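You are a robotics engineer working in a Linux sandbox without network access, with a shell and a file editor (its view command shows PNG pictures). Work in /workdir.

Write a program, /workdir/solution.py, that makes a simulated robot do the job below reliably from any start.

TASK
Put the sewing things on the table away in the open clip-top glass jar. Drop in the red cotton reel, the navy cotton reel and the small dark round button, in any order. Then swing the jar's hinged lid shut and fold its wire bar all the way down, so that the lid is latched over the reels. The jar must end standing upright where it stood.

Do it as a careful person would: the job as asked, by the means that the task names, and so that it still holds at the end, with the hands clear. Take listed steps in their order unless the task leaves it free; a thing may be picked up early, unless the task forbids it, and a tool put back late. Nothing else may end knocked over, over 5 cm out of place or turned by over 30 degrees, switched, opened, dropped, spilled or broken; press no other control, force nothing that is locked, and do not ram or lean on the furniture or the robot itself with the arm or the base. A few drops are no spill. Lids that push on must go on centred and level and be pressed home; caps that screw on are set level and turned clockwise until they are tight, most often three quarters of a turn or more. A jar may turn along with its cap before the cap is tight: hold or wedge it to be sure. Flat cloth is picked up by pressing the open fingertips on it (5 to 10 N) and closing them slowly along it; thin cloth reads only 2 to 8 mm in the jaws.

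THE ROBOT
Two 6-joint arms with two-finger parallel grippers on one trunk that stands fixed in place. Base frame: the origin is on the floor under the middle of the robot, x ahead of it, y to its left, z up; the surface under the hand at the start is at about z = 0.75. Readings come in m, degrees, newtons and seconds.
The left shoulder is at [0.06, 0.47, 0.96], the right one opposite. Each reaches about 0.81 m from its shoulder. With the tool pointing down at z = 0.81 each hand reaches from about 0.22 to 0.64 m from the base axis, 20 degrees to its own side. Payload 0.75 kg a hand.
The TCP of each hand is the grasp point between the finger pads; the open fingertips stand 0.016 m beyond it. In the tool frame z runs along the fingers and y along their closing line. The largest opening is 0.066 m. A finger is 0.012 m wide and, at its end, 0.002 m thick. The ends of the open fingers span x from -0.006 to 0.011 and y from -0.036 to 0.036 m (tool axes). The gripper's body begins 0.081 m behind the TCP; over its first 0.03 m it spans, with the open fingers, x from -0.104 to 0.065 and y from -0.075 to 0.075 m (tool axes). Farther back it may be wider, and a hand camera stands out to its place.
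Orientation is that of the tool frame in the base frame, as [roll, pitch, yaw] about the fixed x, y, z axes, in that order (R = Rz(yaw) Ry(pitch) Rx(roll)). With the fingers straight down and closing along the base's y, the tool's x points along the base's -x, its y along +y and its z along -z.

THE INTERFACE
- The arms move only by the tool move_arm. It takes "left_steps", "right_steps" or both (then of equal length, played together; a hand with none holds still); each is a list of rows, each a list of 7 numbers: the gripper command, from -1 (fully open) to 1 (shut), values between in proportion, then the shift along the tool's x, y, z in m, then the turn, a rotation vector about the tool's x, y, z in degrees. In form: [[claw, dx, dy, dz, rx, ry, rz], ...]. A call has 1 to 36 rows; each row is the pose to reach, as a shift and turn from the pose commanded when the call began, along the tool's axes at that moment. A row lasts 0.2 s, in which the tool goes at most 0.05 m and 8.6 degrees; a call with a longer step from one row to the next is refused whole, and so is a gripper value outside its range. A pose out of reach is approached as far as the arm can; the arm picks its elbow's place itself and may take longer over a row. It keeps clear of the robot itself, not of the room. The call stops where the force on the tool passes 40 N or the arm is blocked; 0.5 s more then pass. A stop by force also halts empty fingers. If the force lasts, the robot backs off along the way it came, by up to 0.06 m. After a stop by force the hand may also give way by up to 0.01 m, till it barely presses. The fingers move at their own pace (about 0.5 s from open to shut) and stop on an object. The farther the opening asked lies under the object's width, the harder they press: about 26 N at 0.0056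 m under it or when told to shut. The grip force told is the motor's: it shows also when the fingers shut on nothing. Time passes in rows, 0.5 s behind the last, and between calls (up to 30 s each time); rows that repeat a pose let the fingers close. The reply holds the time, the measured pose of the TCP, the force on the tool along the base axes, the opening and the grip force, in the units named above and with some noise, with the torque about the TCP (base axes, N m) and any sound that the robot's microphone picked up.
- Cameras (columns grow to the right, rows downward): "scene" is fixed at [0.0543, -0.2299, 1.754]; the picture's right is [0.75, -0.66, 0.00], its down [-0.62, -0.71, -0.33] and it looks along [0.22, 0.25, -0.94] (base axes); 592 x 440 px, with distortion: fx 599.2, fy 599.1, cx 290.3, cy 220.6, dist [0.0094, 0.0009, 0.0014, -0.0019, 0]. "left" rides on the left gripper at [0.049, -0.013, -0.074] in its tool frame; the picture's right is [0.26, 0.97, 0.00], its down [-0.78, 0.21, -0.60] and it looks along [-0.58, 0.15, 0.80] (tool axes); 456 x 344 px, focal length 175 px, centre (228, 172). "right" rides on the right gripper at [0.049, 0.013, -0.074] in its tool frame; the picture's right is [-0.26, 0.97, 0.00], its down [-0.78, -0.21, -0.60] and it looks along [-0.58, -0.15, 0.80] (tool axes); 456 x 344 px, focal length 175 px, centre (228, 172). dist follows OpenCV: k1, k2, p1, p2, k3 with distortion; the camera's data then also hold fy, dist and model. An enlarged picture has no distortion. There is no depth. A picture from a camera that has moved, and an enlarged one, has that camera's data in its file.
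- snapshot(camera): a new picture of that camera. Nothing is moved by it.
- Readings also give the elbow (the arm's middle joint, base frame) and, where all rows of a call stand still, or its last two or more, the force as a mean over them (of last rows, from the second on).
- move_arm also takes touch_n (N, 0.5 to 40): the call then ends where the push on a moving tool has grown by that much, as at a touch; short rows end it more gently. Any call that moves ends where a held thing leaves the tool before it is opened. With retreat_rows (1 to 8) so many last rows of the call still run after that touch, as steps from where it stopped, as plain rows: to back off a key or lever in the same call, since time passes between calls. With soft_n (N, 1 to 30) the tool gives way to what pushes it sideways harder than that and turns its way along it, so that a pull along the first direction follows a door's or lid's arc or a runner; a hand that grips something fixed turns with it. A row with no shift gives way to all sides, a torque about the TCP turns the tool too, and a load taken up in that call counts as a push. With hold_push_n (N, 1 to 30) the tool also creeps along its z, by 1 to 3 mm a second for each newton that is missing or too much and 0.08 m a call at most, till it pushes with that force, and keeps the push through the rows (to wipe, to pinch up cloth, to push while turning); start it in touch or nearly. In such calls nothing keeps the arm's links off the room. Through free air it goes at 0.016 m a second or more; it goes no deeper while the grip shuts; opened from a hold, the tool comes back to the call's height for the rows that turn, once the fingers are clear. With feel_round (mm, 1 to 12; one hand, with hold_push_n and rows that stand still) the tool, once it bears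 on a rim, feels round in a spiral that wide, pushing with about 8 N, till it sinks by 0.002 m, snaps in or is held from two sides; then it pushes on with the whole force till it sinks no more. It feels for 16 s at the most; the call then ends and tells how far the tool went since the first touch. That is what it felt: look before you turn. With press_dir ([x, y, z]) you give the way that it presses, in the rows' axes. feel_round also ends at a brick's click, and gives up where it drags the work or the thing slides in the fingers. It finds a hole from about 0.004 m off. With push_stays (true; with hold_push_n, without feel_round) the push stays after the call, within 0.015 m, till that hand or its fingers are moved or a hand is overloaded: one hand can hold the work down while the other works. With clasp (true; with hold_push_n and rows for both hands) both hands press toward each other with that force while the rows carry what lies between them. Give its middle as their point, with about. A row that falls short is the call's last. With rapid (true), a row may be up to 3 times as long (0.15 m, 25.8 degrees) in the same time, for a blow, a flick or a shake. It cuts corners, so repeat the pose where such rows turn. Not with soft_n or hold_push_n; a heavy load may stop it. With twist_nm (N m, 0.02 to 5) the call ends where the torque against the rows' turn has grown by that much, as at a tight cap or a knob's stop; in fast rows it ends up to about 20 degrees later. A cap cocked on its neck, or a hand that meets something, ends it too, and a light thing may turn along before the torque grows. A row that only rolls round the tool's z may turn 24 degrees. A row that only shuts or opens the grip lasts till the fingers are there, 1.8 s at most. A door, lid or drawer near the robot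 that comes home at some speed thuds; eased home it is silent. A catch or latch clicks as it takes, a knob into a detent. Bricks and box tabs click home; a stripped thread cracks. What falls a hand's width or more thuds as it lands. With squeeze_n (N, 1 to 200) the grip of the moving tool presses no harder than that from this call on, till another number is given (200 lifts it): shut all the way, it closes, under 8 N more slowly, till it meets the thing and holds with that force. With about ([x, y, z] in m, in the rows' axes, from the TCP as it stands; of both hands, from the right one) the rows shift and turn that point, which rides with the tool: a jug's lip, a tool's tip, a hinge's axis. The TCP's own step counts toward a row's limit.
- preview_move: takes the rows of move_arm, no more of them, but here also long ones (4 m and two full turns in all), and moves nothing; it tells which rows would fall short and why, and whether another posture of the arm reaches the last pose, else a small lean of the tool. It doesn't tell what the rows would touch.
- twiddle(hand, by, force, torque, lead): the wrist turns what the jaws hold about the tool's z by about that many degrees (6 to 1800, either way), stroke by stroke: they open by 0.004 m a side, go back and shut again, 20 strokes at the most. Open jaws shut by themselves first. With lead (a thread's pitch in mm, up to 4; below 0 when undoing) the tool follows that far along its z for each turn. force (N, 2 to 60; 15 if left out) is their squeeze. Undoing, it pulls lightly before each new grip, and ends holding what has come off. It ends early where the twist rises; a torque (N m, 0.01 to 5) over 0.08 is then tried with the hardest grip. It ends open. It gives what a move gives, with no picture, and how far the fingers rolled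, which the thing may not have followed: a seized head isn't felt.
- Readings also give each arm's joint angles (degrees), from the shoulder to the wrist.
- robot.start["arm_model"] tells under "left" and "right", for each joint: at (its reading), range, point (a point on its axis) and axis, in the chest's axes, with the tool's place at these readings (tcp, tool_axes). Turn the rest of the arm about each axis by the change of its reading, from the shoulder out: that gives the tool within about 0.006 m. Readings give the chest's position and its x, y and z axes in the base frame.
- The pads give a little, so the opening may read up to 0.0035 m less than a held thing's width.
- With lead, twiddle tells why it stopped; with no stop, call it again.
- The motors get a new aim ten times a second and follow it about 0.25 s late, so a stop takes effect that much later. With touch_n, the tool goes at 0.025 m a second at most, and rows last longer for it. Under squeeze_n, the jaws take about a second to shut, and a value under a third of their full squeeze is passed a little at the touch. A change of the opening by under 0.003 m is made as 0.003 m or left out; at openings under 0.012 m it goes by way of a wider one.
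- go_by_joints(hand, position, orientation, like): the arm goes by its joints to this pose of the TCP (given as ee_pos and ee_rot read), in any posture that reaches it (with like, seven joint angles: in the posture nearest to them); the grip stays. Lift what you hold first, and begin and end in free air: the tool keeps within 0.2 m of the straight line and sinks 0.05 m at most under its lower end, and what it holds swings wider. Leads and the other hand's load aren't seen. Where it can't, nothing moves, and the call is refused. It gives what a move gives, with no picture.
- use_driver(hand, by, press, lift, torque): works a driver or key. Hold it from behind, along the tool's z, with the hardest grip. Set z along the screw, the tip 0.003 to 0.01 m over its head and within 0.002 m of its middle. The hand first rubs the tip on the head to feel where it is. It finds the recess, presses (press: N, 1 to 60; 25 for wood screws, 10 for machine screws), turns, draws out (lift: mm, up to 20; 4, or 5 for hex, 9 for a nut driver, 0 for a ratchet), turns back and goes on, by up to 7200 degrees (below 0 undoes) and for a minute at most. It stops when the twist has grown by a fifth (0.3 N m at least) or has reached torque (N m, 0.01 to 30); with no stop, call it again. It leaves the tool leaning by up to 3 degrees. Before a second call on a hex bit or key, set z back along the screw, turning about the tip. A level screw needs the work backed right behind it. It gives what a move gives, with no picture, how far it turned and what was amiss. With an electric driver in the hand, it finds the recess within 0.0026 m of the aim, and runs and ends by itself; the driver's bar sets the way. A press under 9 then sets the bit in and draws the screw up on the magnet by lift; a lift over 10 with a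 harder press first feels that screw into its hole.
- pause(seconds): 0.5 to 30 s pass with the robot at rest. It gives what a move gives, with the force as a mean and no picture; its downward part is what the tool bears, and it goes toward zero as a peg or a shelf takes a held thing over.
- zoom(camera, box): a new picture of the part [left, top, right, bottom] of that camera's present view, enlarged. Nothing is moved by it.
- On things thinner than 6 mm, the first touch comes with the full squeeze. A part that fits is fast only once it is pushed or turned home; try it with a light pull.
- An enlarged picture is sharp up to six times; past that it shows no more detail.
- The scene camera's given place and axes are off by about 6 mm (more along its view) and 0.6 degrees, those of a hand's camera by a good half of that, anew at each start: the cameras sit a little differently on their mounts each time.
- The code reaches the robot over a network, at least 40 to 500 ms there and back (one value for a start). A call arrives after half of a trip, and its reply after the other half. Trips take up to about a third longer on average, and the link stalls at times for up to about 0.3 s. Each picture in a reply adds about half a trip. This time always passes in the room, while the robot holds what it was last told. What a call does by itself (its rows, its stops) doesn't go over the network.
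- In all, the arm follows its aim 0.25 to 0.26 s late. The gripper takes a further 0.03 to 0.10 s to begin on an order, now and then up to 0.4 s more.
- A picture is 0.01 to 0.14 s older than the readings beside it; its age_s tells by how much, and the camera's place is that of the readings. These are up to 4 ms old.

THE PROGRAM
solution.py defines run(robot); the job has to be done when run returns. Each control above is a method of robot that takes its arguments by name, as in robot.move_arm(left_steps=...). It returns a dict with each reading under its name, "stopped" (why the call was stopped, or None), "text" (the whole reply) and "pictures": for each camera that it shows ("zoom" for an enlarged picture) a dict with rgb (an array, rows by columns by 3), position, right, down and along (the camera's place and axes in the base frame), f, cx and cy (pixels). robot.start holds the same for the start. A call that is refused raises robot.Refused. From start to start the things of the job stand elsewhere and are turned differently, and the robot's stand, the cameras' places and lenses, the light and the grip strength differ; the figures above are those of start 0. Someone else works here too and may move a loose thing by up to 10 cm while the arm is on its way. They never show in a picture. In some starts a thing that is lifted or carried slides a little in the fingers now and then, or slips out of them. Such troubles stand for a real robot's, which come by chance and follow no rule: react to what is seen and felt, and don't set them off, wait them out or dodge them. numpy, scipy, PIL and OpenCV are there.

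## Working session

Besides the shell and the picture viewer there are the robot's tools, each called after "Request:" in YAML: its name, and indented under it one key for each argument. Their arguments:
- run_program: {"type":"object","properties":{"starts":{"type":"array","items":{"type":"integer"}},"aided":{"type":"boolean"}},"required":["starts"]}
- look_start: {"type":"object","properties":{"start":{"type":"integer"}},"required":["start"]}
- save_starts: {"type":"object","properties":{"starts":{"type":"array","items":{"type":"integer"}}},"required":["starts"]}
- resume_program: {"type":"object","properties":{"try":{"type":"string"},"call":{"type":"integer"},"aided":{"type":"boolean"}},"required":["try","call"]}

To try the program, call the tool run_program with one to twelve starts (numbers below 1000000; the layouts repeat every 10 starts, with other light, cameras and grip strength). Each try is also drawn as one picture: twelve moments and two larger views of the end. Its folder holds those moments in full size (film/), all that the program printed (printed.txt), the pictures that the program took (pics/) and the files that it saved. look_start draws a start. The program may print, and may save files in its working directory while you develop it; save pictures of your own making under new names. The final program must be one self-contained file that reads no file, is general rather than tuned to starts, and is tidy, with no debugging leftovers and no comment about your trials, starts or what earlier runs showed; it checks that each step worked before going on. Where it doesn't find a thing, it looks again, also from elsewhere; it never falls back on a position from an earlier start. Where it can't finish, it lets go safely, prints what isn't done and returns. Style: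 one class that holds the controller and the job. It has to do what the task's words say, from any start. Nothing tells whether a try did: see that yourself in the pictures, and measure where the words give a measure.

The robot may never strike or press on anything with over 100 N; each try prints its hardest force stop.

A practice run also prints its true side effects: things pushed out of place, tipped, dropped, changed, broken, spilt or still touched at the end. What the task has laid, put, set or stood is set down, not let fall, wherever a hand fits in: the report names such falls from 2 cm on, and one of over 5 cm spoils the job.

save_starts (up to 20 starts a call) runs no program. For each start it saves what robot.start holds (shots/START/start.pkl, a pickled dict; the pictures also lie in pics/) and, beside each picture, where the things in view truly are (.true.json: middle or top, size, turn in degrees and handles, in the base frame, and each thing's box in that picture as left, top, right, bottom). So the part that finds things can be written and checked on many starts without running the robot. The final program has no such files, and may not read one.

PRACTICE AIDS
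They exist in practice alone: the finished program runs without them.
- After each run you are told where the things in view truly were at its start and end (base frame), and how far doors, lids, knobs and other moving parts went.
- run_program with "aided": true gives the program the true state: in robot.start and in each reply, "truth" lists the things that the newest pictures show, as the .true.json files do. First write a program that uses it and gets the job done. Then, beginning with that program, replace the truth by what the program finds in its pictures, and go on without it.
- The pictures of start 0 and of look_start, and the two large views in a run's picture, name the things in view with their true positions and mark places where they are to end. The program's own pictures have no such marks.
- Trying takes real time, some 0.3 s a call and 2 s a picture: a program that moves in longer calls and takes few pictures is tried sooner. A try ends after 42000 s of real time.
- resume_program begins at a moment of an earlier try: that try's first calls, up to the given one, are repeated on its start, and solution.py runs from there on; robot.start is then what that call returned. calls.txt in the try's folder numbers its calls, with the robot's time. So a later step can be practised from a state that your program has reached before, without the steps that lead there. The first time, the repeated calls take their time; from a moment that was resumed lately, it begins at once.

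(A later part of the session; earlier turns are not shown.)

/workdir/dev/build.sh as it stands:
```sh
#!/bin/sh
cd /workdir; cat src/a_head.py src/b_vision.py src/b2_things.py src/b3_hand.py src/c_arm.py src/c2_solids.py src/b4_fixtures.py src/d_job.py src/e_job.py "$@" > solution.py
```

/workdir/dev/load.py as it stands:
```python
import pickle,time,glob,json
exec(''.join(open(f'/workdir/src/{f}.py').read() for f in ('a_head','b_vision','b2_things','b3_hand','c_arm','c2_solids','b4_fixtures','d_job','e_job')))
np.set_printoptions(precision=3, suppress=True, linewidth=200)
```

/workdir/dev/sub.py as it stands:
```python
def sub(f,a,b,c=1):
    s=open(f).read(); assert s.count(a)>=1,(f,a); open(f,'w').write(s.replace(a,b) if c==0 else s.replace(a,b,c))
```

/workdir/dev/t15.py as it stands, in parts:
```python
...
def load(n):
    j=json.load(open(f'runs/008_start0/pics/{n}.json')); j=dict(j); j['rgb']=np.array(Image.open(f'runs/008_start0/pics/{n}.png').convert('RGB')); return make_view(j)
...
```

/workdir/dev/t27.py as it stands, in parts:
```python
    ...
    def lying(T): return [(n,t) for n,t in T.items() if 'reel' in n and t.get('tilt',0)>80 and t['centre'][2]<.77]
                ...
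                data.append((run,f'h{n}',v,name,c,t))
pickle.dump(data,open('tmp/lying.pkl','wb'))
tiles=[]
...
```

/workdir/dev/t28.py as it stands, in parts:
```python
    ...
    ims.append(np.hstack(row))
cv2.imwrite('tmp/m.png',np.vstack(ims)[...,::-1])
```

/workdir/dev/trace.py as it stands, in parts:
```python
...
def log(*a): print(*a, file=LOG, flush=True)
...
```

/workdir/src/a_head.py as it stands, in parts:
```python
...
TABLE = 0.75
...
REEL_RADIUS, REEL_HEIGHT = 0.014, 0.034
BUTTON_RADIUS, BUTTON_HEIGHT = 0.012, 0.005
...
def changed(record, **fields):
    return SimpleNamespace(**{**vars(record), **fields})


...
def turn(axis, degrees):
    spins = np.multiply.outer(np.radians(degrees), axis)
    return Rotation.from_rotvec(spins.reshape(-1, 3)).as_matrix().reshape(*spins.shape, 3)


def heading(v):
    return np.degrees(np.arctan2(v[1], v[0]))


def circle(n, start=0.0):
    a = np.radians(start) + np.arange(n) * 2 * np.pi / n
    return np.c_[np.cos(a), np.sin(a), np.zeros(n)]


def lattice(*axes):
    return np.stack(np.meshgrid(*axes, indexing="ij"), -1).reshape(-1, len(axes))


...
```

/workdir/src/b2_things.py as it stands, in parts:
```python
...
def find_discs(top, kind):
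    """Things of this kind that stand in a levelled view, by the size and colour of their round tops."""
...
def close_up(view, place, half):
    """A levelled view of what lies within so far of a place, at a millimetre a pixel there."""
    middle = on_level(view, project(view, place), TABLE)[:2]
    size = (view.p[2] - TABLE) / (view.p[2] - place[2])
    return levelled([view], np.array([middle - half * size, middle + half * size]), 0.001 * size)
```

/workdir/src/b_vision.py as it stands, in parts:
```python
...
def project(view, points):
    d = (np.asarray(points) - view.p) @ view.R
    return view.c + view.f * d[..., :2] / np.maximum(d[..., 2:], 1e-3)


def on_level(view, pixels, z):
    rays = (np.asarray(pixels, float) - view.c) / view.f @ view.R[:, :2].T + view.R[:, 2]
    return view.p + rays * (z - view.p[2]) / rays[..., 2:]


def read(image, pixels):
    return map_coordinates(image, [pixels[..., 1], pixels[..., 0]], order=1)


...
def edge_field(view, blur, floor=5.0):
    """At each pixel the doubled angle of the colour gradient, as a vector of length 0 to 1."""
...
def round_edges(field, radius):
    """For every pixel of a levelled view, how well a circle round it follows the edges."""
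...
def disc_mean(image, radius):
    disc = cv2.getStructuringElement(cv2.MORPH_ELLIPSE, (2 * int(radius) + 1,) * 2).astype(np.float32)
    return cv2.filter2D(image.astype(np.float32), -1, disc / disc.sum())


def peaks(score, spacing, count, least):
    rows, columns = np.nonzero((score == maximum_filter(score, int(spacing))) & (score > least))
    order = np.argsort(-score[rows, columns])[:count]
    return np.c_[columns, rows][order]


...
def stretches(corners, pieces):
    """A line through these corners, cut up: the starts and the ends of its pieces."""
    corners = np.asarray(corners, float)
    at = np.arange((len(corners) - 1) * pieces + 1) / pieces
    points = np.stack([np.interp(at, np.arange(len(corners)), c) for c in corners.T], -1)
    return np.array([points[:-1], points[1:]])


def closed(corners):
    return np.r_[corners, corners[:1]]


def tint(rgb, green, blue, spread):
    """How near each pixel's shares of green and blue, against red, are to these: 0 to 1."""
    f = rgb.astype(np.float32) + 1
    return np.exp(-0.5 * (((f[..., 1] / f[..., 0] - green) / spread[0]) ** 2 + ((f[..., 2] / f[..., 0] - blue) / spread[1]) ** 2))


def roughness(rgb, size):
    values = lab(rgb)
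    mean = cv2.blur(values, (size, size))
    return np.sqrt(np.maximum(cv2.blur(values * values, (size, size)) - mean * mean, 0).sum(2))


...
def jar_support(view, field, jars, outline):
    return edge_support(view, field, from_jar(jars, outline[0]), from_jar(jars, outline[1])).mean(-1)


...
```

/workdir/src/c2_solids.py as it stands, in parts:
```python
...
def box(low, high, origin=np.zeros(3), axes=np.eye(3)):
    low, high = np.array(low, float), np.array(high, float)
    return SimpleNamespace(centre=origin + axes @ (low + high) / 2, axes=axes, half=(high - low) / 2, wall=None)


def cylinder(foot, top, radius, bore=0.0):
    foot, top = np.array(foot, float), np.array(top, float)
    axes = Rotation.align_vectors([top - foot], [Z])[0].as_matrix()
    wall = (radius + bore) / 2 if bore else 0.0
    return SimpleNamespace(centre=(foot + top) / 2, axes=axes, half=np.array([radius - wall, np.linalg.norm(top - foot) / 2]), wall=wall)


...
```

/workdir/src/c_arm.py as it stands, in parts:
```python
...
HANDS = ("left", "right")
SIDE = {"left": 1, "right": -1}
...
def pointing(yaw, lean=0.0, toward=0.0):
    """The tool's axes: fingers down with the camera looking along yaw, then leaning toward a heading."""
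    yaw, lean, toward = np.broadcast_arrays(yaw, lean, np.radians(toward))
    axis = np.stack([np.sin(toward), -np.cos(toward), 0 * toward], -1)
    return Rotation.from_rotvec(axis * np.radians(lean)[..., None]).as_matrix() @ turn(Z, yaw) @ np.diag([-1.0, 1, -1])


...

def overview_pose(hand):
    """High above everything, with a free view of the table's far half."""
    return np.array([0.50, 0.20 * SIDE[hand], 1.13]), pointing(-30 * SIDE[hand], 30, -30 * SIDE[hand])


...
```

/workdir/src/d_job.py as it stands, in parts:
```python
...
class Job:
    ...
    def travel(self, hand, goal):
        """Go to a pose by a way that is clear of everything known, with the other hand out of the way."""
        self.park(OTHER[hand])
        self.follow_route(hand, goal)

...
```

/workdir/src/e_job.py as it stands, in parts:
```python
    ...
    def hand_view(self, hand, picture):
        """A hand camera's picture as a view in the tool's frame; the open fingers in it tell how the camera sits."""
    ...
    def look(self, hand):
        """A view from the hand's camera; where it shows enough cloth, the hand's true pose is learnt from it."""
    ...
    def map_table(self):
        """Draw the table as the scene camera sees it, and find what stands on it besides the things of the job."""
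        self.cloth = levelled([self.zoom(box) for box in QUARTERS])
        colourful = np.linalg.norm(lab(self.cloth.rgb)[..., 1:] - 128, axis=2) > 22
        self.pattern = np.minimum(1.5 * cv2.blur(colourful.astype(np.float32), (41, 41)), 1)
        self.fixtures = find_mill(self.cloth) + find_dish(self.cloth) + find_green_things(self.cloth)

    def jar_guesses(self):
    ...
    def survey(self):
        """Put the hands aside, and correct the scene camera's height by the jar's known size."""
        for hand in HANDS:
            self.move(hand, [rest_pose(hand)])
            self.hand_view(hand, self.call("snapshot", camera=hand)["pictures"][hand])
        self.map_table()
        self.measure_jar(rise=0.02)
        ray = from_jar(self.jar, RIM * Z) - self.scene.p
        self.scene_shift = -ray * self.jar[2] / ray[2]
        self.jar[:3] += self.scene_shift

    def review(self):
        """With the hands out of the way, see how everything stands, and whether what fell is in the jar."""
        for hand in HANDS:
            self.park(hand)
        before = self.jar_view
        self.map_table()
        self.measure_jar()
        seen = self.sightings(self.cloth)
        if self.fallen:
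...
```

```bash
cd /workdir && cat > src/b4_fixtures.py <<'E'
# ---------------------------------------------------------------- finding what else stands on the table

def at_level(views, z):
    """The views levelled so that what lies at that height falls on the same pixels in all."""
    tops = [close_up(view, np.array([0.55, 0.0, z]), 0.43) for view in views]
    return [changed(top, rgb=top.rgb[:850, :850], seen=top.seen[:850, :850]) for top in tops]


def best_round(tops, radius, z, colour):
    """The middle of the circle of that radius, height and colour on which the views agree best, or None."""
    score = sum(np.maximum(round_edges(edge_field(top, 2.5), 1000 * radius), 0) * disc_mean(colour(top.rgb) * top.seen, 900 * radius)
                for top in tops)
    return next((on_level(tops[0], pixel, z) for pixel in peaks(score, 9, 1, 0.15)), None)


def find_mill(views):
    """The coffee mill's solids, by the brass bowl on its square box. Its drawer's knob is opposite the crank."""
    tops = at_level(views, TABLE + 0.153)
    bowl = best_round(tops, 0.054, TABLE + 0.153, lambda rgb: tint(rgb, 0.77, 0.29, (0.09, 0.09)) * (roughness(rgb, 5) > 2))
    if bowl is None:
        return []
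    foot = bowl * [1, 1, 0]
    square = stretches(closed(0.070 * np.sqrt(2) * circle(4, 45)) + (TABLE + 0.096) * Z, 20)
    turns = lattice(*foot[:, None], np.arange(0, 90, 1.5))
    yaw = turns[sum(jar_support(top, edge_field(top, 2.0), turns, square) for top in tops).argmax(), 3]
    spokes = circle(36)
    arm = foot + (TABLE + 0.175) * Z + spokes[:, None] * np.linspace(0.012, 0.045, 10)[:, None]
    crank = spokes[sum(read(top.rgb.min(2) / (top.rgb.max(2) + 10.0), project(top, arm)).mean(1) for top in tops).argmax()]
    drawer = min(circle(4, yaw), key=crank.dot)
    return [box([-0.076, -0.076, TABLE], [0.076, 0.076, TABLE + 0.098], foot, turn(Z, yaw)),
            cylinder(foot + TABLE * Z, foot + (TABLE + 0.155) * Z, 0.056),
            cylinder(*(foot + (TABLE + 0.175) * Z + np.outer([0, 0.075], crank)), 0.016),
            cylinder(*(foot + 0.075 * crank + np.outer([TABLE + 0.17, TABLE + 0.218], Z)), 0.018),
            cylinder(*(foot + (TABLE + 0.042) * Z + np.outer([0.07, 0.102], drawer)), 0.016)]


def find_dish(views):
    """The wooden dish of walnuts, as a solid."""
    rim = best_round(at_level(views, TABLE + 0.036), 0.074, TABLE + 0.036, lambda rgb: tint(rgb, 0.69, 0.41, (0.07, 0.07)))
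    return [] if rim is None else [cylinder([rim[0], rim[1], TABLE], rim + 0.003 * Z, 0.077)]


def find_green_things(views):
    """The sponge and its like, as low boxes."""
    tops = at_level(views, TABLE + 0.032)
    votes = sum(top.seen * np.where(top.rgb[..., 1] > 1.15 * top.rgb[..., 0] + 3, 3, -2) for top in tops)
    green = cv2.morphologyEx((votes > 0).astype(np.uint8), cv2.MORPH_OPEN, np.ones((9, 9)))
    solids = []
    for contour in cv2.findContours(green, cv2.RETR_EXTERNAL, cv2.CHAIN_APPROX_SIMPLE)[0]:
        corners = on_level(tops[0], cv2.boxPoints(cv2.minAreaRect(contour)), TABLE + 0.032)
        length, width = np.linalg.norm(corners[[1, 3]] - corners[0], axis=1) / 2 + 0.004
        if min(length, width) > 0.015:
            axes = turn(Z, heading(corners[1] - corners[0]))
            solids.append(box([-length, -width, -0.032], [length, width, 0.002], corners.mean(0), axes))
    return solids


E
python3 - <<'E'
exec(open('dev/sub.py').read())
sub('src/c_arm.py','''def overview_pose(hand):
    """High above everything, with a free view of the table's far half."""
    return np.array([0.50, 0.20 * SIDE[hand], 1.13]), pointing(-30 * SIDE[hand], 30, -30 * SIDE[hand])
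''','''def overview_poses(hand):
    """High above everything, with free views of the table from near to far."""
    yaw = -30 * SIDE[hand]
    return [(np.array([x, 0.20 * SIDE[hand], 1.13]), pointing(yaw, lean, yaw)) for x, lean in ((0.44, 0), (0.47, 14), (0.50, 28))]
''')
sub('src/e_job.py','''        """Draw the table as the scene camera sees it, and find what stands on it besides the things of the job."""''','''        """Draw the table as the scene camera sees it."""''')
sub('src/e_job.py','''        self.fixtures = find_mill(self.cloth) + find_dish(self.cloth) + find_green_things(self.cloth)
''','')
sub('src/e_job.py','''        """Put the hands aside, and correct the scene camera's height by the jar's known size."""''','''        """Correct the scene camera's height by the jar's known size, and find what else stands on the table."""''')
sub('src/e_job.py','''        self.jar[:3] += self.scene_shift
''','''        self.jar[:3] += self.scene_shift
        self.cloth = None
        self.map_table()
        views = [self.cloth]
        for hand in HANDS:
            for pose in overview_poses(hand):
                self.travel(hand, pose)
                views.append(self.look(hand))
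        self.fixtures = find_mill(views) + find_dish(views) + find_green_things(views)
''')
E
cat > dev/e7.py <<'E'


class Experiment(Traced):
    def run(s):
        for h in HANDS: s.hand_view(h, s.state["pictures"][h])
        s.survey(); s.review()
E
dev/build.sh dev/trace.py dev/e7.py
```

```text
(no output)
```

Request:
run_program:
  starts: [41,42,43,44,46,47,48,49]
  aided: true

```text
start 41: the program ran to its end; ended at 54 s after 34 calls; force stops 0; side effects: none; picture: runs/019_start41/film.png
truly, at the start (base frame, m): red cotton reel middle [0.451, 0.134, 0.767], turned 7.0 degrees; empty preserving jar middle [0.362, 0.001, 0.82], turned 36.0 degrees; navy cotton reel middle [0.441, -0.121, 0.767], turned -107.0 degrees; coat button middle [0.256, -0.166, 0.752], turned -126.0 degrees; empty preserving jar lid middle [0.316, 0.065, 0.932], turned to 115.0 degrees (shut 0.0, open 115.0); empty preserving jar clip middle [0.404, -0.056, 0.888], turned to 110.0 degrees (shut 0.0, open 110.0); coffee mill crank middle [0.65, 0.157, 0.944], turned to -0.0 degrees (shut 0.0, open 360.0); sponge middle [0.48, 0.3, 0.766]
truly, at the end (base frame, m): red cotton reel middle [0.451, 0.134, 0.767], turned 7.0 degrees; empty preserving jar middle [0.362, 0.001, 0.82], turned 36.0 degrees; navy cotton reel middle [0.441, -0.121, 0.767], turned -107.0 degrees; coat button middle [0.256, -0.166, 0.752], turned -126.0 degrees; empty preserving jar lid middle [0.316, 0.065, 0.932], turned to 115.0 degrees (shut 0.0, open 115.0); empty preserving jar clip middle [0.404, -0.056, 0.888], turned to 110.0 degrees (shut 0.0, open 110.0); sponge middle [0.48, 0.3, 0.766]
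truly, parts that move: empty preserving jar lid turns from 0 (shut) to 115 (open) degrees: 115 at the start, 115 to 115 on the way, 115 at the end; empty preserving jar clip turns from 0 (shut) to 110 (open) degrees: 110 at the start, 110 to 110 on the way, 110 at the end; coffee mill crank turns from 0 (shut) to 360 (open) degrees: -0 at the start, -0 to -0 on the way, -0 at the end; nutcracker lever turns from 0 (shut) to 85 (open) degrees: 85 at the start, 85 to 85 on the way, 85 at the end

start 42: the program ran to its end; ended at 52 s after 34 calls; force stops 0; side effects: none; picture: runs/019_start42/film.png
truly, at the start (base frame, m): red cotton reel middle [0.375, 0.072, 0.767], turned 37.0 degrees; empty preserving jar middle [0.41, -0.04, 0.82], turned 126.0 degrees; navy cotton reel middle [0.233, -0.171, 0.767], turned 139.0 degrees; coat button middle [0.41, -0.166, 0.752], turned 159.0 degrees; empty preserving jar lid middle [0.346, -0.087, 0.932], turned to 115.0 degrees (shut 0.0, open 115.0); empty preserving jar clip middle [0.467, 0.002, 0.888], turned to 110.0 degrees (shut 0.0, open 110.0); coffee mill crank middle [0.6, 0.107, 0.944], turned to -0.0 degrees (shut 0.0, open 360.0); sponge middle [0.43, 0.25, 0.766]; hand coffee mill middle [0.6, 0.05, 0.833], turned 0.0 degrees; coffee mill drawer middle [0.6, 0.025, 0.792], turned 0.0 degrees
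truly, at the end (base frame, m): red cotton reel middle [0.375, 0.072, 0.767], turned 37.0 degrees; empty preserving jar middle [0.41, -0.04, 0.82], turned 126.0 degrees; navy cotton reel middle [0.233, -0.171, 0.767], turned 139.0 degrees; coat button middle [0.41, -0.166, 0.752], turned 159.0 degrees; empty preserving jar lid middle [0.346, -0.087, 0.932], turned to 115.0 degrees (shut 0.0, open 115.0); empty preserving jar clip middle [0.467, 0.002, 0.888], turned to 110.0 degrees (shut 0.0, open 110.0); sponge middle [0.43, 0.25, 0.766]
truly, parts that move: empty preserving jar lid turns from 0 (shut) to 115 (open) degrees: 115 at the start, 115 to 115 on the way, 115 at the end; empty preserving jar clip turns from 0 (shut) to 110 (open) degrees: 110 at the start, 110 to 110 on the way, 110 at the end; coffee mill crank turns from 0 (shut) to 360 (open) degrees: -0 at the start, -0 to -0 on the way, -0 at the end; nutcracker lever turns from 0 (shut) to 85 (open) degrees: 85 at the start, 85 to 85 on the way, 85 at the end

start 43: the program ran to its end; ended at 49 s after 35 calls; force stops 0; side effects: none; picture: runs/019_start43/film.png
truly, at the start (base frame, m): red cotton reel middle [0.488, 0.147, 0.767], turned -35.0 degrees; empty preserving jar middle [0.41, -0.008, 0.82], turned 76.0 degrees; navy cotton reel middle [0.586, -0.204, 0.767], turned -148.0 degrees; coat button middle [0.272, -0.028, 0.752], turned 87.0 degrees; empty preserving jar lid middle [0.334, 0.011, 0.932], turned to 115.0 degrees (shut 0.0, open 115.0); empty preserving jar clip middle [0.479, -0.025, 0.888], turned to 110.0 degrees (shut 0.0, open 110.0); coffee mill crank middle [0.7, 0.157, 0.944], turned to -0.0 degrees (shut 0.0, open 360.0)
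truly, at the end (base frame, m): red cotton reel middle [0.488, 0.147, 0.767], turned -35.0 degrees; empty preserving jar middle [0.41, -0.008, 0.82], turned 76.0 degrees; navy cotton reel middle [0.586, -0.204, 0.767], turned -148.0 degrees; coat button middle [0.272, -0.028, 0.752], turned 87.0 degrees; empty preserving jar lid middle [0.334, 0.011, 0.932], turned to 115.0 degrees (shut 0.0, open 115.0); empty preserving jar clip middle [0.479, -0.025, 0.888], turned to 110.0 degrees (shut 0.0, open 110.0); sponge middle [0.53, 0.3, 0.766]
truly, parts that move: empty preserving jar lid turns from 0 (shut) to 115 (open) degrees: 115 at the start, 115 to 115 on the way, 115 at the end; empty preserving jar clip turns from 0 (shut) to 110 (open) degrees: 110 at the start, 110 to 110 on the way, 110 at the end; coffee mill crank turns from 0 (shut) to 360 (open) degrees: -0 at the start, -0 to -0 on the way, -0 at the end

start 44: the program ran to its end; ended at 52 s after 34 calls; force stops 0; side effects: none; picture: runs/019_start44/film.png
truly, at the start (base frame, m): red cotton reel middle [0.213, 0.151, 0.767], turned 43.0 degrees; empty preserving jar middle [0.374, -0.011, 0.82], turned 54.0 degrees; navy cotton reel middle [0.409, -0.224, 0.767], turned 48.0 degrees; coat button middle [0.242, 0.067, 0.752], turned 150.0 degrees; empty preserving jar lid middle [0.31, 0.035, 0.932], turned to 115.0 degrees (shut 0.0, open 115.0); empty preserving jar clip middle [0.431, -0.052, 0.888], turned to 110.0 degrees (shut 0.0, open 110.0); coffee mill crank middle [0.6, 0.157, 0.944], turned to -0.0 degrees (shut 0.0, open 360.0); sponge middle [0.43, 0.3, 0.766]; hand coffee mill middle [0.6, 0.1, 0.833], turned 0.0 degrees
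truly, at the end (base frame, m): red cotton reel middle [0.213, 0.151, 0.767], turned 43.0 degrees; empty preserving jar middle [0.374, -0.011, 0.82], turned 54.0 degrees; navy cotton reel middle [0.409, -0.224, 0.767], turned 48.0 degrees; coat button middle [0.242, 0.067, 0.752], turned 150.0 degrees; empty preserving jar lid middle [0.31, 0.035, 0.932], turned to 115.0 degrees (shut 0.0, open 115.0); empty preserving jar clip middle [0.431, -0.052, 0.888], turned to 110.0 degrees (shut 0.0, open 110.0); sponge middle [0.43, 0.3, 0.766]; coffee mill crank middle [0.6, 0.157, 0.944], turned to -0.0 degrees (shut 0.0, open 360.0)
truly, parts that move: empty preserving jar lid turns from 0 (shut) to 115 (open) degrees: 115 at the start, 115 to 115 on the way, 115 at the end; empty preserving jar clip turns from 0 (shut) to 110 (open) degrees: 110 at the start, 110 to 110 on the way, 110 at the end; coffee mill crank turns from 0 (shut) to 360 (open) degrees: -0 at the start, -0 to -0 on the way, -0 at the end; nutcracker lever turns from 0 (shut) to 85 (open) degrees: 85 at the start, 85 to 85 on the way, 85 at the end

start 46: the program ran to its end; ended at 50 s after 34 calls; force stops 0; side effects: none; picture: runs/019_start46/film.png
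truly, at the start (base frame, m): red cotton reel middle [0.308, 0.298, 0.767], turned 30.0 degrees; empty preserving jar middle [0.315, 0.174, 0.82], turned 144.0 degrees; navy cotton reel middle [0.314, -0.084, 0.767], turned -171.0 degrees; coat button middle [0.308, 0.051, 0.752], turned 39.0 degrees; empty preserving jar lid middle [0.269, 0.11, 0.932], turned to 115.0 degrees (shut 0.0, open 115.0); empty preserving jar clip middle [0.356, 0.232, 0.888], turned to 110.0 degrees (shut 0.0, open 110.0); coffee mill crank middle [0.6, 0.207, 0.944], turned to -0.0 degrees (shut 0.0, open 360.0)
truly, at the end (base frame, m): red cotton reel middle [0.308, 0.298, 0.767], turned 30.0 degrees; empty preserving jar middle [0.315, 0.174, 0.82], turned 144.0 degrees; navy cotton reel middle [0.314, -0.084, 0.767], turned -171.0 degrees; coat button middle [0.308, 0.051, 0.752], turned 39.0 degrees; empty preserving jar lid middle [0.269, 0.11, 0.932], turned to 115.0 degrees (shut 0.0, open 115.0); empty preserving jar clip middle [0.356, 0.232, 0.888], turned to 110.0 degrees (shut 0.0, open 110.0); sponge middle [0.43, 0.35, 0.766]; coffee mill crank middle [0.6, 0.207, 0.944], turned to -0.0 degrees (shut 0.0, open 360.0); walnut middle [0.578, 0.362, 0.769], turned -120.0 degrees
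truly, parts that move: empty preserving jar lid turns from 0 (shut) to 115 (open) degrees: 115 at the start, 115 to 115 on the way, 115 at the end; empty preserving jar clip turns from 0 (shut) to 110 (open) degrees: 110 at the start, 110 to 110 on the way, 110 at the end; coffee mill crank turns from 0 (shut) to 360 (open) degrees: -0 at the start, -0 to -0 on the way, -0 at the end; nutcracker lever turns from 0 (shut) to 85 (open) degrees: 85 at the start, 85 to 85 on the way, 85 at the end

start 47: the program ran to its end; ended at 58 s after 34 calls; force stops 0; side effects: none; picture: runs/019_start47/film.png
truly, at the start (base frame, m): red cotton reel middle [0.31, 0.339, 0.767], turned 39.0 degrees; empty preserving jar middle [0.415, 0.153, 0.82], turned -154.0 degrees; navy cotton reel middle [0.355, -0.216, 0.767], turned 8.0 degrees; coat button middle [0.275, 0.137, 0.752], turned 100.0 degrees; empty preserving jar lid middle [0.449, 0.082, 0.932], turned to 115.0 degrees (shut 0.0, open 115.0); empty preserving jar clip middle [0.384, 0.217, 0.888], turned to 110.0 degrees (shut 0.0, open 110.0); coffee mill crank middle [0.6, 0.207, 0.944], turned to -0.0 degrees (shut 0.0, open 360.0); sponge middle [0.43, 0.35, 0.766]
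truly, at the end (base frame, m): red cotton reel middle [0.31, 0.339, 0.767], turned 39.0 degrees; empty preserving jar middle [0.415, 0.153, 0.82], turned -154.0 degrees; navy cotton reel middle [0.355, -0.216, 0.767], turned 8.0 degrees; coat button middle [0.275, 0.137, 0.752], turned 100.0 degrees; empty preserving jar lid middle [0.449, 0.082, 0.932], turned to 115.0 degrees (shut 0.0, open 115.0); empty preserving jar clip middle [0.384, 0.217, 0.888], turned to 110.0 degrees (shut 0.0, open 110.0); sponge middle [0.43, 0.35, 0.766]; coffee mill crank middle [0.6, 0.207, 0.944], turned to -0.0 degrees (shut 0.0, open 360.0)
truly, parts that move: empty preserving jar lid turns from 0 (shut) to 115 (open) degrees: 115 at the start, 115 to 115 on the way, 115 at the end; empty preserving jar clip turns from 0 (shut) to 110 (open) degrees: 110 at the start, 110 to 110 on the way, 110 at the end; coffee mill crank turns from 0 (shut) to 360 (open) degrees: -0 at the start, -0 to -0 on the way, -0 at the end; nutcracker lever turns from 0 (shut) to 85 (open) degrees: 85 at the start, 85 to 85 on the way, 85 at the end

start 48: the program ran to its end; ended at 61 s after 34 calls; force stops 0; side effects: none; picture: runs/019_start48/film.png
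truly, at the start (base frame, m): red cotton reel middle [0.351, 0.202, 0.767], turned 69.0 degrees; empty preserving jar middle [0.322, 0.044, 0.82], turned -30.0 degrees; navy cotton reel middle [0.379, -0.145, 0.767], turned -4.0 degrees; coat button middle [0.443, -0.07, 0.752], turned 55.0 degrees; empty preserving jar lid middle [0.361, 0.113, 0.932], turned to 115.0 degrees (shut 0.0, open 115.0); empty preserving jar clip middle [0.287, -0.018, 0.888], turned to 110.0 degrees (shut 0.0, open 110.0); coffee mill crank middle [0.6, 0.157, 0.944], turned to -0.0 degrees (shut 0.0, open 360.0); sponge middle [0.43, 0.3, 0.766]; hand coffee mill middle [0.6, 0.1, 0.833], turned 0.0 degrees; coffee mill drawer middle [0.6, 0.075, 0.792], turned 0.0 degrees
truly, at the end (base frame, m): red cotton reel middle [0.351, 0.202, 0.767], turned 69.0 degrees; empty preserving jar middle [0.322, 0.044, 0.82], turned -30.0 degrees; navy cotton reel middle [0.379, -0.145, 0.767], turned -4.0 degrees; coat button middle [0.443, -0.07, 0.752], turned 55.0 degrees; empty preserving jar lid middle [0.361, 0.113, 0.932], turned to 115.0 degrees (shut 0.0, open 115.0); empty preserving jar clip middle [0.287, -0.018, 0.888], turned to 110.0 degrees (shut 0.0, open 110.0); sponge middle [0.43, 0.3, 0.766]
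truly, parts that move: empty preserving jar lid turns from 0 (shut) to 115 (open) degrees: 115 at the start, 115 to 115 on the way, 115 at the end; empty preserving jar clip turns from 0 (shut) to 110 (open) degrees: 110 at the start, 110 to 110 on the way, 110 at the end; coffee mill crank turns from 0 (shut) to 360 (open) degrees: -0 at the start, -0 to -0 on the way, -0 at the end; nutcracker lever turns from 0 (shut) to 85 (open) degrees: 85 at the start, 85 to 85 on the way, 85 at the end

start 49: the program ran to its end; ended at 50 s after 34 calls; force stops 0; side effects: none; picture: runs/019_start49/film.png
truly, at the start (base frame, m): red cotton reel middle [0.328, 0.115, 0.767], turned -136.0 degrees; empty preserving jar middle [0.407, -0.004, 0.82], turned -81.0 degrees; navy cotton reel middle [0.503, -0.084, 0.767], turned -106.0 degrees; coat button middle [0.459, -0.153, 0.752], turned -11.0 degrees; empty preserving jar lid middle [0.485, 0.008, 0.932], turned to 115.0 degrees (shut 0.0, open 115.0); empty preserving jar clip middle [0.337, -0.015, 0.888], turned to 110.0 degrees (shut 0.0, open 110.0); coffee mill crank middle [0.65, 0.157, 0.944], turned to -0.0 degrees (shut 0.0, open 360.0); sponge middle [0.48, 0.3, 0.766]
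truly, at the end (base frame, m): red cotton reel middle [0.328, 0.115, 0.767], turned -136.0 degrees; empty preserving jar middle [0.407, -0.004, 0.82], turned -81.0 degrees; navy cotton reel middle [0.503, -0.084, 0.767], turned -106.0 degrees; coat button middle [0.459, -0.153, 0.752], turned -11.0 degrees; empty preserving jar lid middle [0.485, 0.008, 0.932], turned to 115.0 degrees (shut 0.0, open 115.0); empty preserving jar clip middle [0.337, -0.015, 0.888], turned to 110.0 degrees (shut 0.0, open 110.0); sponge middle [0.48, 0.3, 0.766]
truly, parts that move: empty preserving jar lid turns from 0 (shut) to 115 (open) degrees: 115 at the start, 115 to 115 on the way, 115 at the end; empty preserving jar clip turns from 0 (shut) to 110 (open) degrees: 110 at the start, 110 to 110 on the way, 110 at the end; coffee mill crank turns from 0 (shut) to 360 (open) degrees: -0 at the start, -0 to -0 on the way, -0 at the end; nutcracker lever turns from 0 (shut) to 85 (open) degrees: 85 at the start, 85 to 85 on the way, 85 at the end
```

```bash
cd /workdir
cat > dev/t29.py <<'E'
exec(open('dev/load.py').read())
_peaks=peaks
def peaks(score,*a):
    p=_peaks(score,60,2,0); print('      ',[round(float(score[y,x]),2) for x,y in p],end=''); return _peaks(score,*a)
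for run in sorted(glob.glob('runs/019*')):
    d=pickle.load(open(f'{run}/views.pkl','rb'))
    T=d['views'][-1][-1]; off=np.r_[d['maps'][0][3][:2]-d['maps'][0][2]['empty preserving jar']['centre'][:2],0]
    views=[d['cloth']]+[x[2] for x in d['views']]
    print(run[-2:],open(run+'/log.txt').read().count('FAILED'),end=''); t=time.time()
    M=find_mill(views); D=find_dish(views); G=find_green_things(views)
    e=lambda s,n:((s.centre[:2]-off[:2]-T[n]['centre'][:2])*1000).round()
    print(' mill',e(M[1],'hand coffee mill'),f'yaw {heading(M[0].axes[:,0]):.0f} crank {heading(M[3].centre-M[1].centre):.0f} dish',D and e(D[0],'walnut dish'),[(e(g,'sponge'),g.half[:2]) for g in G],f'{time.time()-t:.1f}s')
E
python3 dev/t29.py | sed 's/array//g'; grep -h LOOK runs/019_start4[14]/log.txt | cut -c1-110; grep -h SEEN runs/019*/log.txt | cut -c1-200 | sed 's/array//g'
```

```text
41 0       [0.98, 0.2]       [0.98, 0.34] mill [ 1. -2.] yaw 0 crank 80 dish [ 4. -3.] [(([374., -70.]), ([0.076, 0.181])), (([ 3., -3.]), ([0.051, 0.036]))] 5.5s
42 0       [0.86, 0.24]       [1.02, 0.29] mill [-2.  1.] yaw 0 crank 90 dish [ 0. -1.] [(([433.,  61.]), ([0.023, 0.044])), (([ 385., -103.]), ([0.135, 0.078])), (([ 1., -2.]), ([0.05 , 0.036]))] 5.2s
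43 0       [0.77, 0.15]       [0.93, 0.27] mill [ 1. -4.] yaw 0 crank -10 dish [ 4. -6.] [(([ 368., -163.]), ([0.053, 0.084])), (([377.,  -5.]), ([0.044, 0.083])), (([ 4., -5.]), ([0.051, 0.036]))] 5.3s
44 0       [1.06, 0.18]       [0.97, 0.31] mill [-0.  2.] yaw 0 crank 90 dish [-1.  1.] [(([391., -82.]), ([0.157, 0.084])), (([-1., -2.]), ([0.052, 0.036]))] 5.2s
46 0       [0.95, 0.27]       [0.88, 0.24] mill [-4. -2.] yaw 88 crank 80 dish [-2. -5.] [(([ 383., -106.]), ([0.139, 0.076])), (([ 0., -5.]), ([0.052, 0.035]))] 5.9s
47 2       [0.69, 0.25]       [0.66, 0.29] mill [-3.  1.] yaw 88 crank 80 dish [-1. -2.] [(([ 382., -104.]), ([0.136, 0.075])), (([ 2., -2.]), ([0.05 , 0.035]))] 5.6s
48 0       [0.94, 0.19]       [0.62, 0.26] mill [ 0. -1.] yaw 0 crank 90 dish [ 1. -3.] [(([372., -71.]), ([0.073, 0.177])), (([ 3., -4.]), ([0.052, 0.035]))] 5.6s
49 1       [0.83, 0.17]       [0.96, 0.3] mill [-3. -1.] yaw 0 crank 80 dish [ 0. -2.] [(([368., -70.]), ([0.076, 0.18 ])), (([ 0., -1.]), ([0.051, 0.036]))] 5.8s
#16 LOOK left  change [ 6.4 -9.8 -0. ] 1.3 errors [-0.6  0.4 -0.1  0.7  0.8 -0.2  9.3 -8.8  2.7] 
#18 LOOK left  change [-0.6  0.3  0. ] 0.1 errors [-0.5  0.3  0.1  0.7  0.8 -0.   8.6 -9.4  2.8] 
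#20 LOOK left  change [-0.9  0.3  0.4] 0.0 errors [-0.4  0.2  0.3  0.7  0.7  0.1  7.8 -9.8  3.1] 
#24 LOOK right  change [-1.1 -6.1  3.2] 4.0 errors [-0.7 -0.5 -0.2  1.6 -2.2 -2.3 -6.8 -9.  -2.4] 
#26 LOOK right  change [0.5 0.5 1.3] 0.1 errors [-0.7 -0.5 -0.5  1.5 -2.1 -2.4 -6.5 -8.7 -2.1] 
#28 LOOK right  change [-0.4 -0.3  0.3] 0.1 errors [-0.8 -0.5 -0.5  1.5 -2.1 -2.4 -7.1 -8.1 -1.9] 
#16 LOOK left  change [0.2 4.3 3.4] 2.3 errors [ 0.4 -0.2 -0.1 -0.6  0.7  2.3  2.1  1.6  0.9] 
#18 LOOK left  change [-0.2  0.4 -0.6] 0.1 errors [ 0.4 -0.3  0.1 -0.6  0.6  2.2  2.2  1.8  0.8] 
#20 LOOK left  change [-1.4 -0.3 -0.9] 0.1 errors [ 0.5 -0.5  0.5 -0.6  0.4  2.3  0.7 -0.2  0.5] 
#24 LOOK right  change [0.4 1.1 4.2] 3.1 errors [-0.9 -0.3 -0.2  3.2 -0.6  0.1  1.1 -1.9  0.5] 
#26 LOOK right  change [-0.2  0.9  1.6] 0.1 errors [-0.9 -0.1 -0.7  3.2 -0.2  0.1  0.9 -1.1  0.9] 
#28 LOOK right  change [-1.  -0.6 -0.3] 0.1 errors [-0.9 -0.3 -0.5  3.2 -0.2 -0.   0.1 -0.8  1.2] 
SEEN [('reel', ([0.4589, 0.1233]), 0.78), ('reel', ([ 0.4472, -0.1318]), 0.78), ('button', ([ 0.2649, -0.1762]), 0.43)] 8 ['reel', 'reel', 'button'] 
SEEN [('reel', ([ 0.2461, -0.1674]), 0.8), ('reel', ([0.3874, 0.0733]), 0.76), ('button', ([ 0.4232, -0.1628]), 0.31)] 9 ['reel', 'reel', 'button'] 
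SEEN [('reel', ([0.489 , 0.1381]), 0.81), ('reel', ([ 0.5829, -0.214 ]), 0.79)] 9 ['reel', 'reel', 'button'] 
SEEN [('reel', ([ 0.4118, -0.2245]), 0.82), ('reel', ([0.2138, 0.1512]), 0.67), ('button', ([0.2427, 0.0665]), 0.46)] 8 ['reel', 'reel', 'button'] 
SEEN [('button', ([0.3065, 0.042 ]), 0.67), ('reel', ([ 0.3123, -0.0922]), 0.63), ('reel', ([0.3084, 0.2881]), 0.42)] 8 ['reel', 'reel', 'button'] 
SEEN [('button', ([0.2796, 0.1302]), 0.59), ('reel', ([ 0.355 , -0.2197]), 0.54), ('reel', ([0.3154, 0.3301]), 0.53), ('reel', ([0.2902, 0.1258]), 0.42)] 8 ['reel', 'reel', 'button
SEEN [('reel', ([ 0.3965, -0.1471]), 0.81), ('reel', ([0.3692, 0.1998]), 0.75), ('button', ([ 0.461 , -0.0729]), 0.71)] 8 ['reel', 'reel', 'button'] 
SEEN [('reel', ([ 0.4944, -0.0813]), 0.74), ('reel', ([0.3205, 0.1186]), 0.73), ('button', ([ 0.4486, -0.1496]), 0.62)] 8 ['reel', 'reel', 'button'] 
```

```bash
cd /workdir && cat > dev/t31.py <<'E'
exec(open('dev/load.py').read())
data=[]; maps=[]
for run in sorted(glob.glob('runs/01[3-9]*')+glob.glob('runs/02*')):
    try: d=pickle.load(open(f'{run}/views.pkl','rb'))
    except Exception: continue
    if not d['maps']: continue
    n,top,T,jar=d['maps'][0]
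    rgb=cv2.imdecode(top.rgb,1); top=changed(top,rgb=rgb,seen=rgb.max(2)>4)
    off=np.r_[jar[:2]-np.array(T['empty preserving jar']['centre'][:2]),0]
    maps.append((run,top,T,jar,off))
    if 'coat button' in T: data.append((run,'map',top,np.array(T['coat button']['centre'])+off))
    for n,hand,v,pose,jar,lid,bar,T in d['views']:
        if 'coat button' not in T: continue
        c=np.array(T['coat button']['centre'])+off; uv=project(v,c)
        if c[2]<.755 and np.linalg.norm(c-pose[0])<.1 and np.linalg.norm((c-off-T['empty preserving jar']['centre'])[:2])>.05 : data.append((run,f'h{n}',v,c))
pickle.dump((data,maps),open('tmp/buttons.pkl','wb'))
E
cat > dev/t32.py <<'E'
exec(open('dev/load.py').read())
data,maps=pickle.load(open('tmp/buttons.pkl','rb'))
tiles=[]
for run,k,v,c in sorted(data,key=lambda d:d[1]!='map'):
    cu=close_up(v,c,.03); im=cv2.resize(cu.rgb,(100,100),interpolation=cv2.INTER_CUBIC)
    f=[t.score for t in find_discs(close_up(v,c,.045),'button') if np.linalg.norm(t.place-c)<.008]+[0]
    cv2.putText(im,f"{run.split('t')[-1]} {k} {f[0]:.2f}",(2,10),0,.38,(255,255,255)); tiles.append(im)
while len(tiles)%14: tiles.append(tiles[0]*0)
cv2.imwrite('tmp/m.png',np.vstack([np.hstack(tiles[i:i+14]) for i in range(0,len(tiles),14)])[...,::-1])
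E
python3 dev/t31.py; python3 dev/t32.py
```

```text
(no output)
```

View /workdir/tmp/m.png

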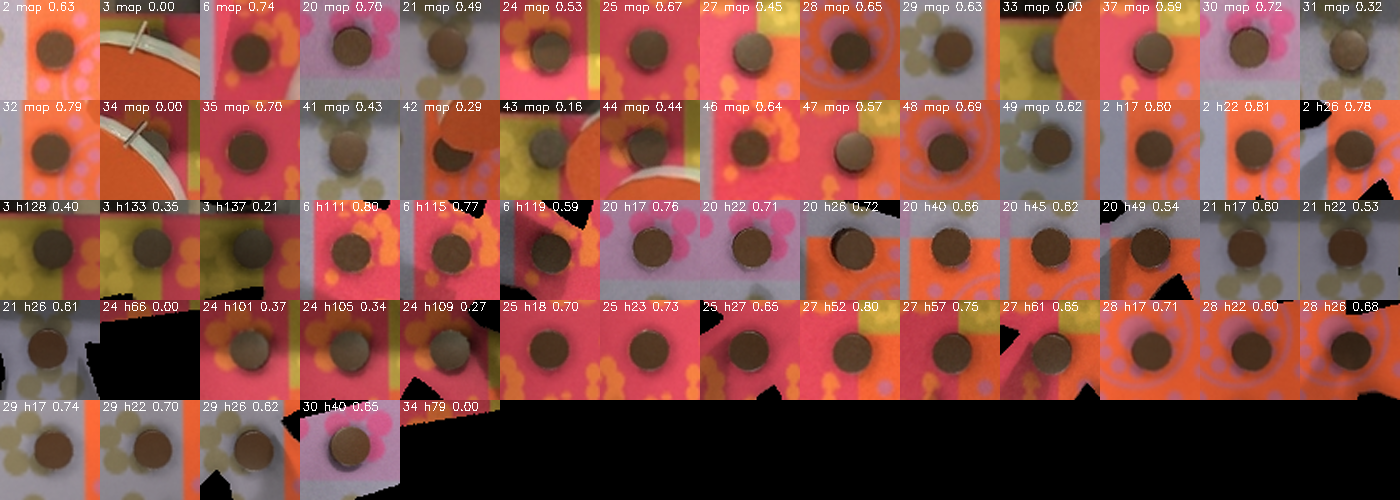

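```bash
cd /workdir && cat > dev/t33.py <<'E'
exec(open('dev/load.py').read())
data,maps=pickle.load(open('tmp/buttons.pkl','rb'))
def feats(top,at):
    r=.97*BUTTON_RADIUS*top.f/(top.p[2]-TABLE-BUTTON_HEIGHT)
    pts=at+np.vstack([k*r*circle(16)[:,:2] for k in (.2,.45,.7)]); out=at+1.5*r*circle(32)[:,:2]
    col=np.stack([read(top.rgb[...,k].astype(float),pts) for k in range(3)],1); m=col.mean(0)
    o=np.stack([read(top.rgb[...,k].astype(float),out) for k in range(3)],1)
    return f"R{m[0]:4.0f} g {m[1]/m[0]:.2f} b {m[2]/m[0]:.2f} sd {col.std(0).mean():4.1f} dark {m.max()/np.median(o.max(1)):.2f}"
rows=[]
for run,k,v,c in data:
    top=close_up(v,c,.045); r=.97*BUTTON_RADIUS*top.f/(top.p[2]-TABLE-BUTTON_HEIGHT)
    rim=round_edges(edge_field(top,.08*r),r); w=rim[39:52,39:52]; y,x=np.unravel_index(w.argmax(),w.shape)
    if w.max()>.3: rows.append(f"{feats(top,np.array([x+39,y+39]))} rim {w.max():.2f} {run.split('t')[-1]} {k}")
rows.sort(key=lambda s:s[8:12]); print('\n'.join(rows[:4]+rows[-14:])); rows.sort(); print('\n'.join(rows[-5:])); print(sorted(float(r.split('rim ')[1][:4]) for r in rows)[:12])
print('false')
F=[]
for run,top,T,jar,off in maps:
    r=.97*BUTTON_RADIUS*top.f/(top.p[2]-TABLE-BUTTON_HEIGHT); rim=round_edges(edge_field(top,.08*r),r)
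    loose=tint(top.rgb,.75,.55,(.14,.2))*np.clip((190.-top.rgb[...,0])/40,0,1); sc=rim*disc_mean(loose*top.seen,.75*r)
    for at in peaks(sc,2*r,8,.2):
        p=on_level(top,at,.755)-off
        if 'coat button' in T and np.linalg.norm(p[:2]-T['coat button']['centre'][:2])<.01: continue
        near=[n for n,t in T.items() if np.linalg.norm(p[:2]-t['centre'][:2])<.04]
        F.append((sc[at[1],at[0]],f"{feats(top,at)} rim {rim[at[1],at[0]]:.2f} {run.split('t')[-1]} {p[:2]} {near[:1]}"))
F.sort(reverse=True); print('\n'.join(f'{s:.2f} {t}' for s,t in F[:25]))
E
python3 dev/t33.py
```

```text
R  85 g 0.59 b 0.35 sd 15.9 dark 0.52 rim 0.49 42 map
R  66 g 0.65 b 0.40 sd  1.6 dark 0.44 rim 0.74 20 h49
R  93 g 0.65 b 0.42 sd  2.2 dark 0.42 rim 0.82 46 map
R  77 g 0.66 b 0.41 sd  1.3 dark 0.36 rim 0.80 20 h45
R  96 g 0.75 b 0.53 sd  5.2 dark 0.49 rim 0.64 24 map
R  98 g 0.76 b 0.57 sd  3.8 dark 0.45 rim 0.75 37 map
R  96 g 0.76 b 0.56 sd  4.3 dark 0.68 rim 0.54 41 map
R  79 g 0.76 b 0.55 sd  4.1 dark 0.53 rim 0.56 44 map
R 107 g 0.76 b 0.55 sd  7.6 dark 0.51 rim 0.69 47 map
R 111 g 0.79 b 0.59 sd  5.2 dark 0.47 rim 0.73 27 map
R  93 g 0.79 b 0.58 sd  8.2 dark 0.69 rim 0.51 31 map
R  88 g 0.80 b 0.60 sd  4.9 dark 0.59 rim 0.63 24 h101
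R  59 g 0.81 b 0.56 sd  1.4 dark 0.47 rim 0.70 3 h128
R  84 g 0.81 b 0.61 sd  5.0 dark 0.58 rim 0.62 24 h105
R  66 g 0.82 b 0.58 sd  1.8 dark 0.49 rim 0.70 3 h133
R  81 g 0.83 b 0.64 sd  5.2 dark 0.63 rim 0.59 24 h109
R  53 g 0.85 b 0.61 sd  3.9 dark 0.53 rim 0.57 3 h137
R  84 g 0.85 b 0.64 sd  2.9 dark 0.59 rim 0.58 43 map
R  98 g 0.76 b 0.57 sd  3.8 dark 0.45 rim 0.75 37 map
R 102 g 0.74 b 0.53 sd  1.6 dark 0.58 rim 0.77 30 map
R 107 g 0.76 b 0.55 sd  7.6 dark 0.51 rim 0.69 47 map
R 111 g 0.79 b 0.59 sd  5.2 dark 0.47 rim 0.73 27 map
R 117 g 0.67 b 0.45 sd  1.9 dark 0.46 rim 0.85 2 map
[0.49, 0.51, 0.52, 0.54, 0.56, 0.57, 0.58, 0.59, 0.62, 0.63, 0.64, 0.65]
false
0.44 R 144 g 0.74 b 0.44 sd  4.1 dark 1.86 rim 0.52 42 [0.613 0.227] ['walnut']
0.43 R 147 g 0.73 b 0.42 sd  5.7 dark 2.06 rim 0.55 42 [0.626 0.266] ['walnut']
0.38 R 156 g 0.75 b 0.46 sd  4.8 dark 2.07 rim 0.52 35 [0.617 0.284] ['walnut']
0.36 R 154 g 0.71 b 0.42 sd  6.4 dark 1.83 rim 0.55 6 [0.631 0.371] ['walnut dish']
0.36 R 159 g 0.72 b 0.44 sd  2.9 dark 2.22 rim 0.54 6 [0.618 0.332] ['walnut dish']
0.35 R 151 g 0.73 b 0.43 sd  3.9 dark 2.05 rim 0.46 42 [0.586 0.257] ['walnut']
0.32 R 162 g 0.75 b 0.43 sd  5.6 dark 1.81 rim 0.55 35 [0.63  0.323] []
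0.31 R 114 g 0.71 b 0.52 sd  5.6 dark 0.81 rim 0.33 6 [0.712 0.09 ] []
0.30 R 120 g 0.74 b 0.53 sd  5.9 dark 0.84 rim 0.31 35 [0.712 0.042] []
0.30 R 140 g 0.89 b 0.68 sd  3.7 dark 0.87 rim 0.59 46 [0.762 0.08 ] []
0.30 R 160 g 0.77 b 0.46 sd 10.1 dark 2.61 rim 0.47 33 [0.731 0.319] []
0.30 R 116 g 0.79 b 0.55 sd  8.6 dark 0.82 rim 0.37 47 [0.475 0.374] []
0.29 R 111 g 0.80 b 0.57 sd  9.0 dark 0.81 rim 0.39 21 [0.526 0.32 ] []
0.29 R 146 g 0.82 b 0.59 sd  8.1 dark 1.12 rim 0.35 47 [ 0.179 -0.283] []
0.29 R 146 g 0.91 b 0.61 sd  0.9 dark 1.19 rim 0.58 6 [ 0.321 -0.249] []
0.29 R 119 g 0.72 b 0.50 sd  5.0 dark 0.85 rim 0.31 3 [0.785 0.024] []
0.27 R 117 g 0.67 b 0.49 sd 14.3 dark 0.80 rim 0.37 6 [0.715 0.223] []
0.26 R 154 g 0.81 b 0.61 sd  6.3 dark 1.08 rim 0.35 2 [ 0.207 -0.376] []
0.26 R 107 g 0.80 b 0.56 sd  4.3 dark 0.94 rim 0.29 47 [0.553 0.457] []
0.26 R 118 g 0.80 b 0.58 sd  3.9 dark 0.96 rim 0.29 47 [0.53  0.457] []
0.26 R 134 g 0.87 b 0.55 sd  9.9 dark 1.03 rim 0.38 21 [ 0.413 -0.313] []
0.26 R 154 g 0.80 b 0.38 sd 12.0 dark 1.83 rim 0.49 42 [0.612 0.033] ['hand coffee mill']
0.26 R 152 g 0.82 b 0.59 sd  1.9 dark 1.52 rim 0.31 47 [0.185 0.46 ] []
0.25 R 162 g 0.74 b 0.44 sd  4.5 dark 1.81 rim 0.43 35 [0.589 0.314] []
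0.25 R 104 g 0.70 b 0.48 sd  4.6 dark 0.90 rim 0.28 42 [ 0.692 -0.021] []
```

```bash
cd /workdir && cat > dev/t34.py <<'E'
exec(open('dev/load.py').read())
data=pickle.load(open('tmp/lying.pkl','rb'))
for run,k,v,name,c,t in data[::2]+data[-3:]:
    top=close_up(v,c,.045); m=top.rgb[41:50,41:50].reshape(-1,3).mean(0)+1
    print(run[-2:],k,name[:3],m.round(),f'{m[1]/m[0]:.2f} {m[2]/m[0]:.2f}')
R=[]
for run in sorted(glob.glob('runs/01[3-9]*')):
    try: d=pickle.load(open(f'{run}/views.pkl','rb'))
    except Exception: continue
    if not d['maps']: continue
    n,top,T,jar=d['maps'][0]
    rgb=cv2.imdecode(top.rgb,1); top=changed(top,rgb=rgb,seen=rgb.max(2)>4)
    off=np.r_[jar[:2]-np.array(T['empty preserving jar']['centre'][:2]),0]
    for v,T,pose in [(top,T,None)]+[(x[2],x[-1],x[3]) for x in d['views']]:
        for name in ('red cotton reel','navy cotton reel'):
            if name not in T or abs(T[name]['centre'][2]-.767)>.001 or np.linalg.norm(np.subtract(T[name]['centre'],T['empty preserving jar']['centre'])[:2])<.05: continue
            c=np.array(T[name]['centre'])+off
            if pose and np.linalg.norm(pose[0]-c)>.1: continue
            cu=close_up(v,c,.06); f=[t for t in find_discs(cu,'reel') if np.linalg.norm(t.place-c)<.01]
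            if not f: R.append((0,0,run[-2:],pose is None)); continue
            at=project(cu,f[0].place+.017*Z).round().astype(int); r=.97*REEL_RADIUS*cu.f/(cu.p[2]-.784)
            b=cu.rgb.max(2); a,m,o=[disc_mean(b,k*r)[at[1],at[0]] for k in (.75,1.2,1.8)]
            R.append((round(float(a/((o*1.8**2-m*1.2**2)/(1.8**2-1.2**2))),2),round(f[0].score,2),run[-2:],pose is None))
print(len(R),sorted(R)[:12]); print(sorted(R,key=lambda r:r[1])[:25])
E
python3 dev/t34.py
```

```text
37 map red [129.  53.  47.] 0.41 0.36
37 h66 red [99. 39. 33.] 0.40 0.34
37 h79 red [113.  65.  46.] 0.58 0.41
30 map nav [32. 34. 39.] 1.08 1.21
30 h64 nav [38. 42. 51.] 1.11 1.36
32 h60 nav [59. 60. 68.] 1.02 1.15
34 h59 nav [45. 54. 70.] 1.20 1.55
35 map red [118.  46.  41.] 0.39 0.34
35 h51 red [67. 24. 19.] 0.35 0.29
35 map nav [42. 47. 58.] 1.11 1.37
35 h51 red [67. 24. 19.] 0.35 0.29
35 h86 nav [41. 45. 56.] 1.12 1.38
171 [(0, 0, '21', False), (0, 0, '30', False), (0, 0, 't6', False), (1.05, 0.68, '29', False), (1.06, 0.54, '31', False), (1.07, 0.59, '29', False), (1.08, 0.68, '25', False), (1.09, 0.71, '29', False), (1.11, 0.39, '31', False), (1.11, 0.64, '29', False), (1.13, 0.6, '32', False), (1.13, 0.7, '35', False)]
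[(0, 0, 't6', False), (0, 0, '21', False), (0, 0, '30', False), (1.26, 0.18, '32', False), (2.02, 0.21, '32', False), (1.4, 0.35, '33', False), (1.62, 0.35, '33', False), (1.39, 0.38, '33', False), (1.11, 0.39, '31', False), (1.24, 0.4, '24', False), (1.17, 0.4, '28', False), (1.14, 0.41, '37', False), (1.39, 0.41, '46', True), (2.03, 0.42, '20', False), (1.23, 0.42, '34', False), (1.36, 0.45, '21', False), (2.45, 0.45, '29', False), (1.44, 0.46, '24', False), (2.51, 0.49, '29', False), (1.23, 0.51, '34', False), (1.15, 0.52, '25', False), (1.45, 0.53, '47', True), (1.75, 0.54, '24', False), (1.06, 0.54, '31', False), (1.79, 0.55, '47', True)]
```

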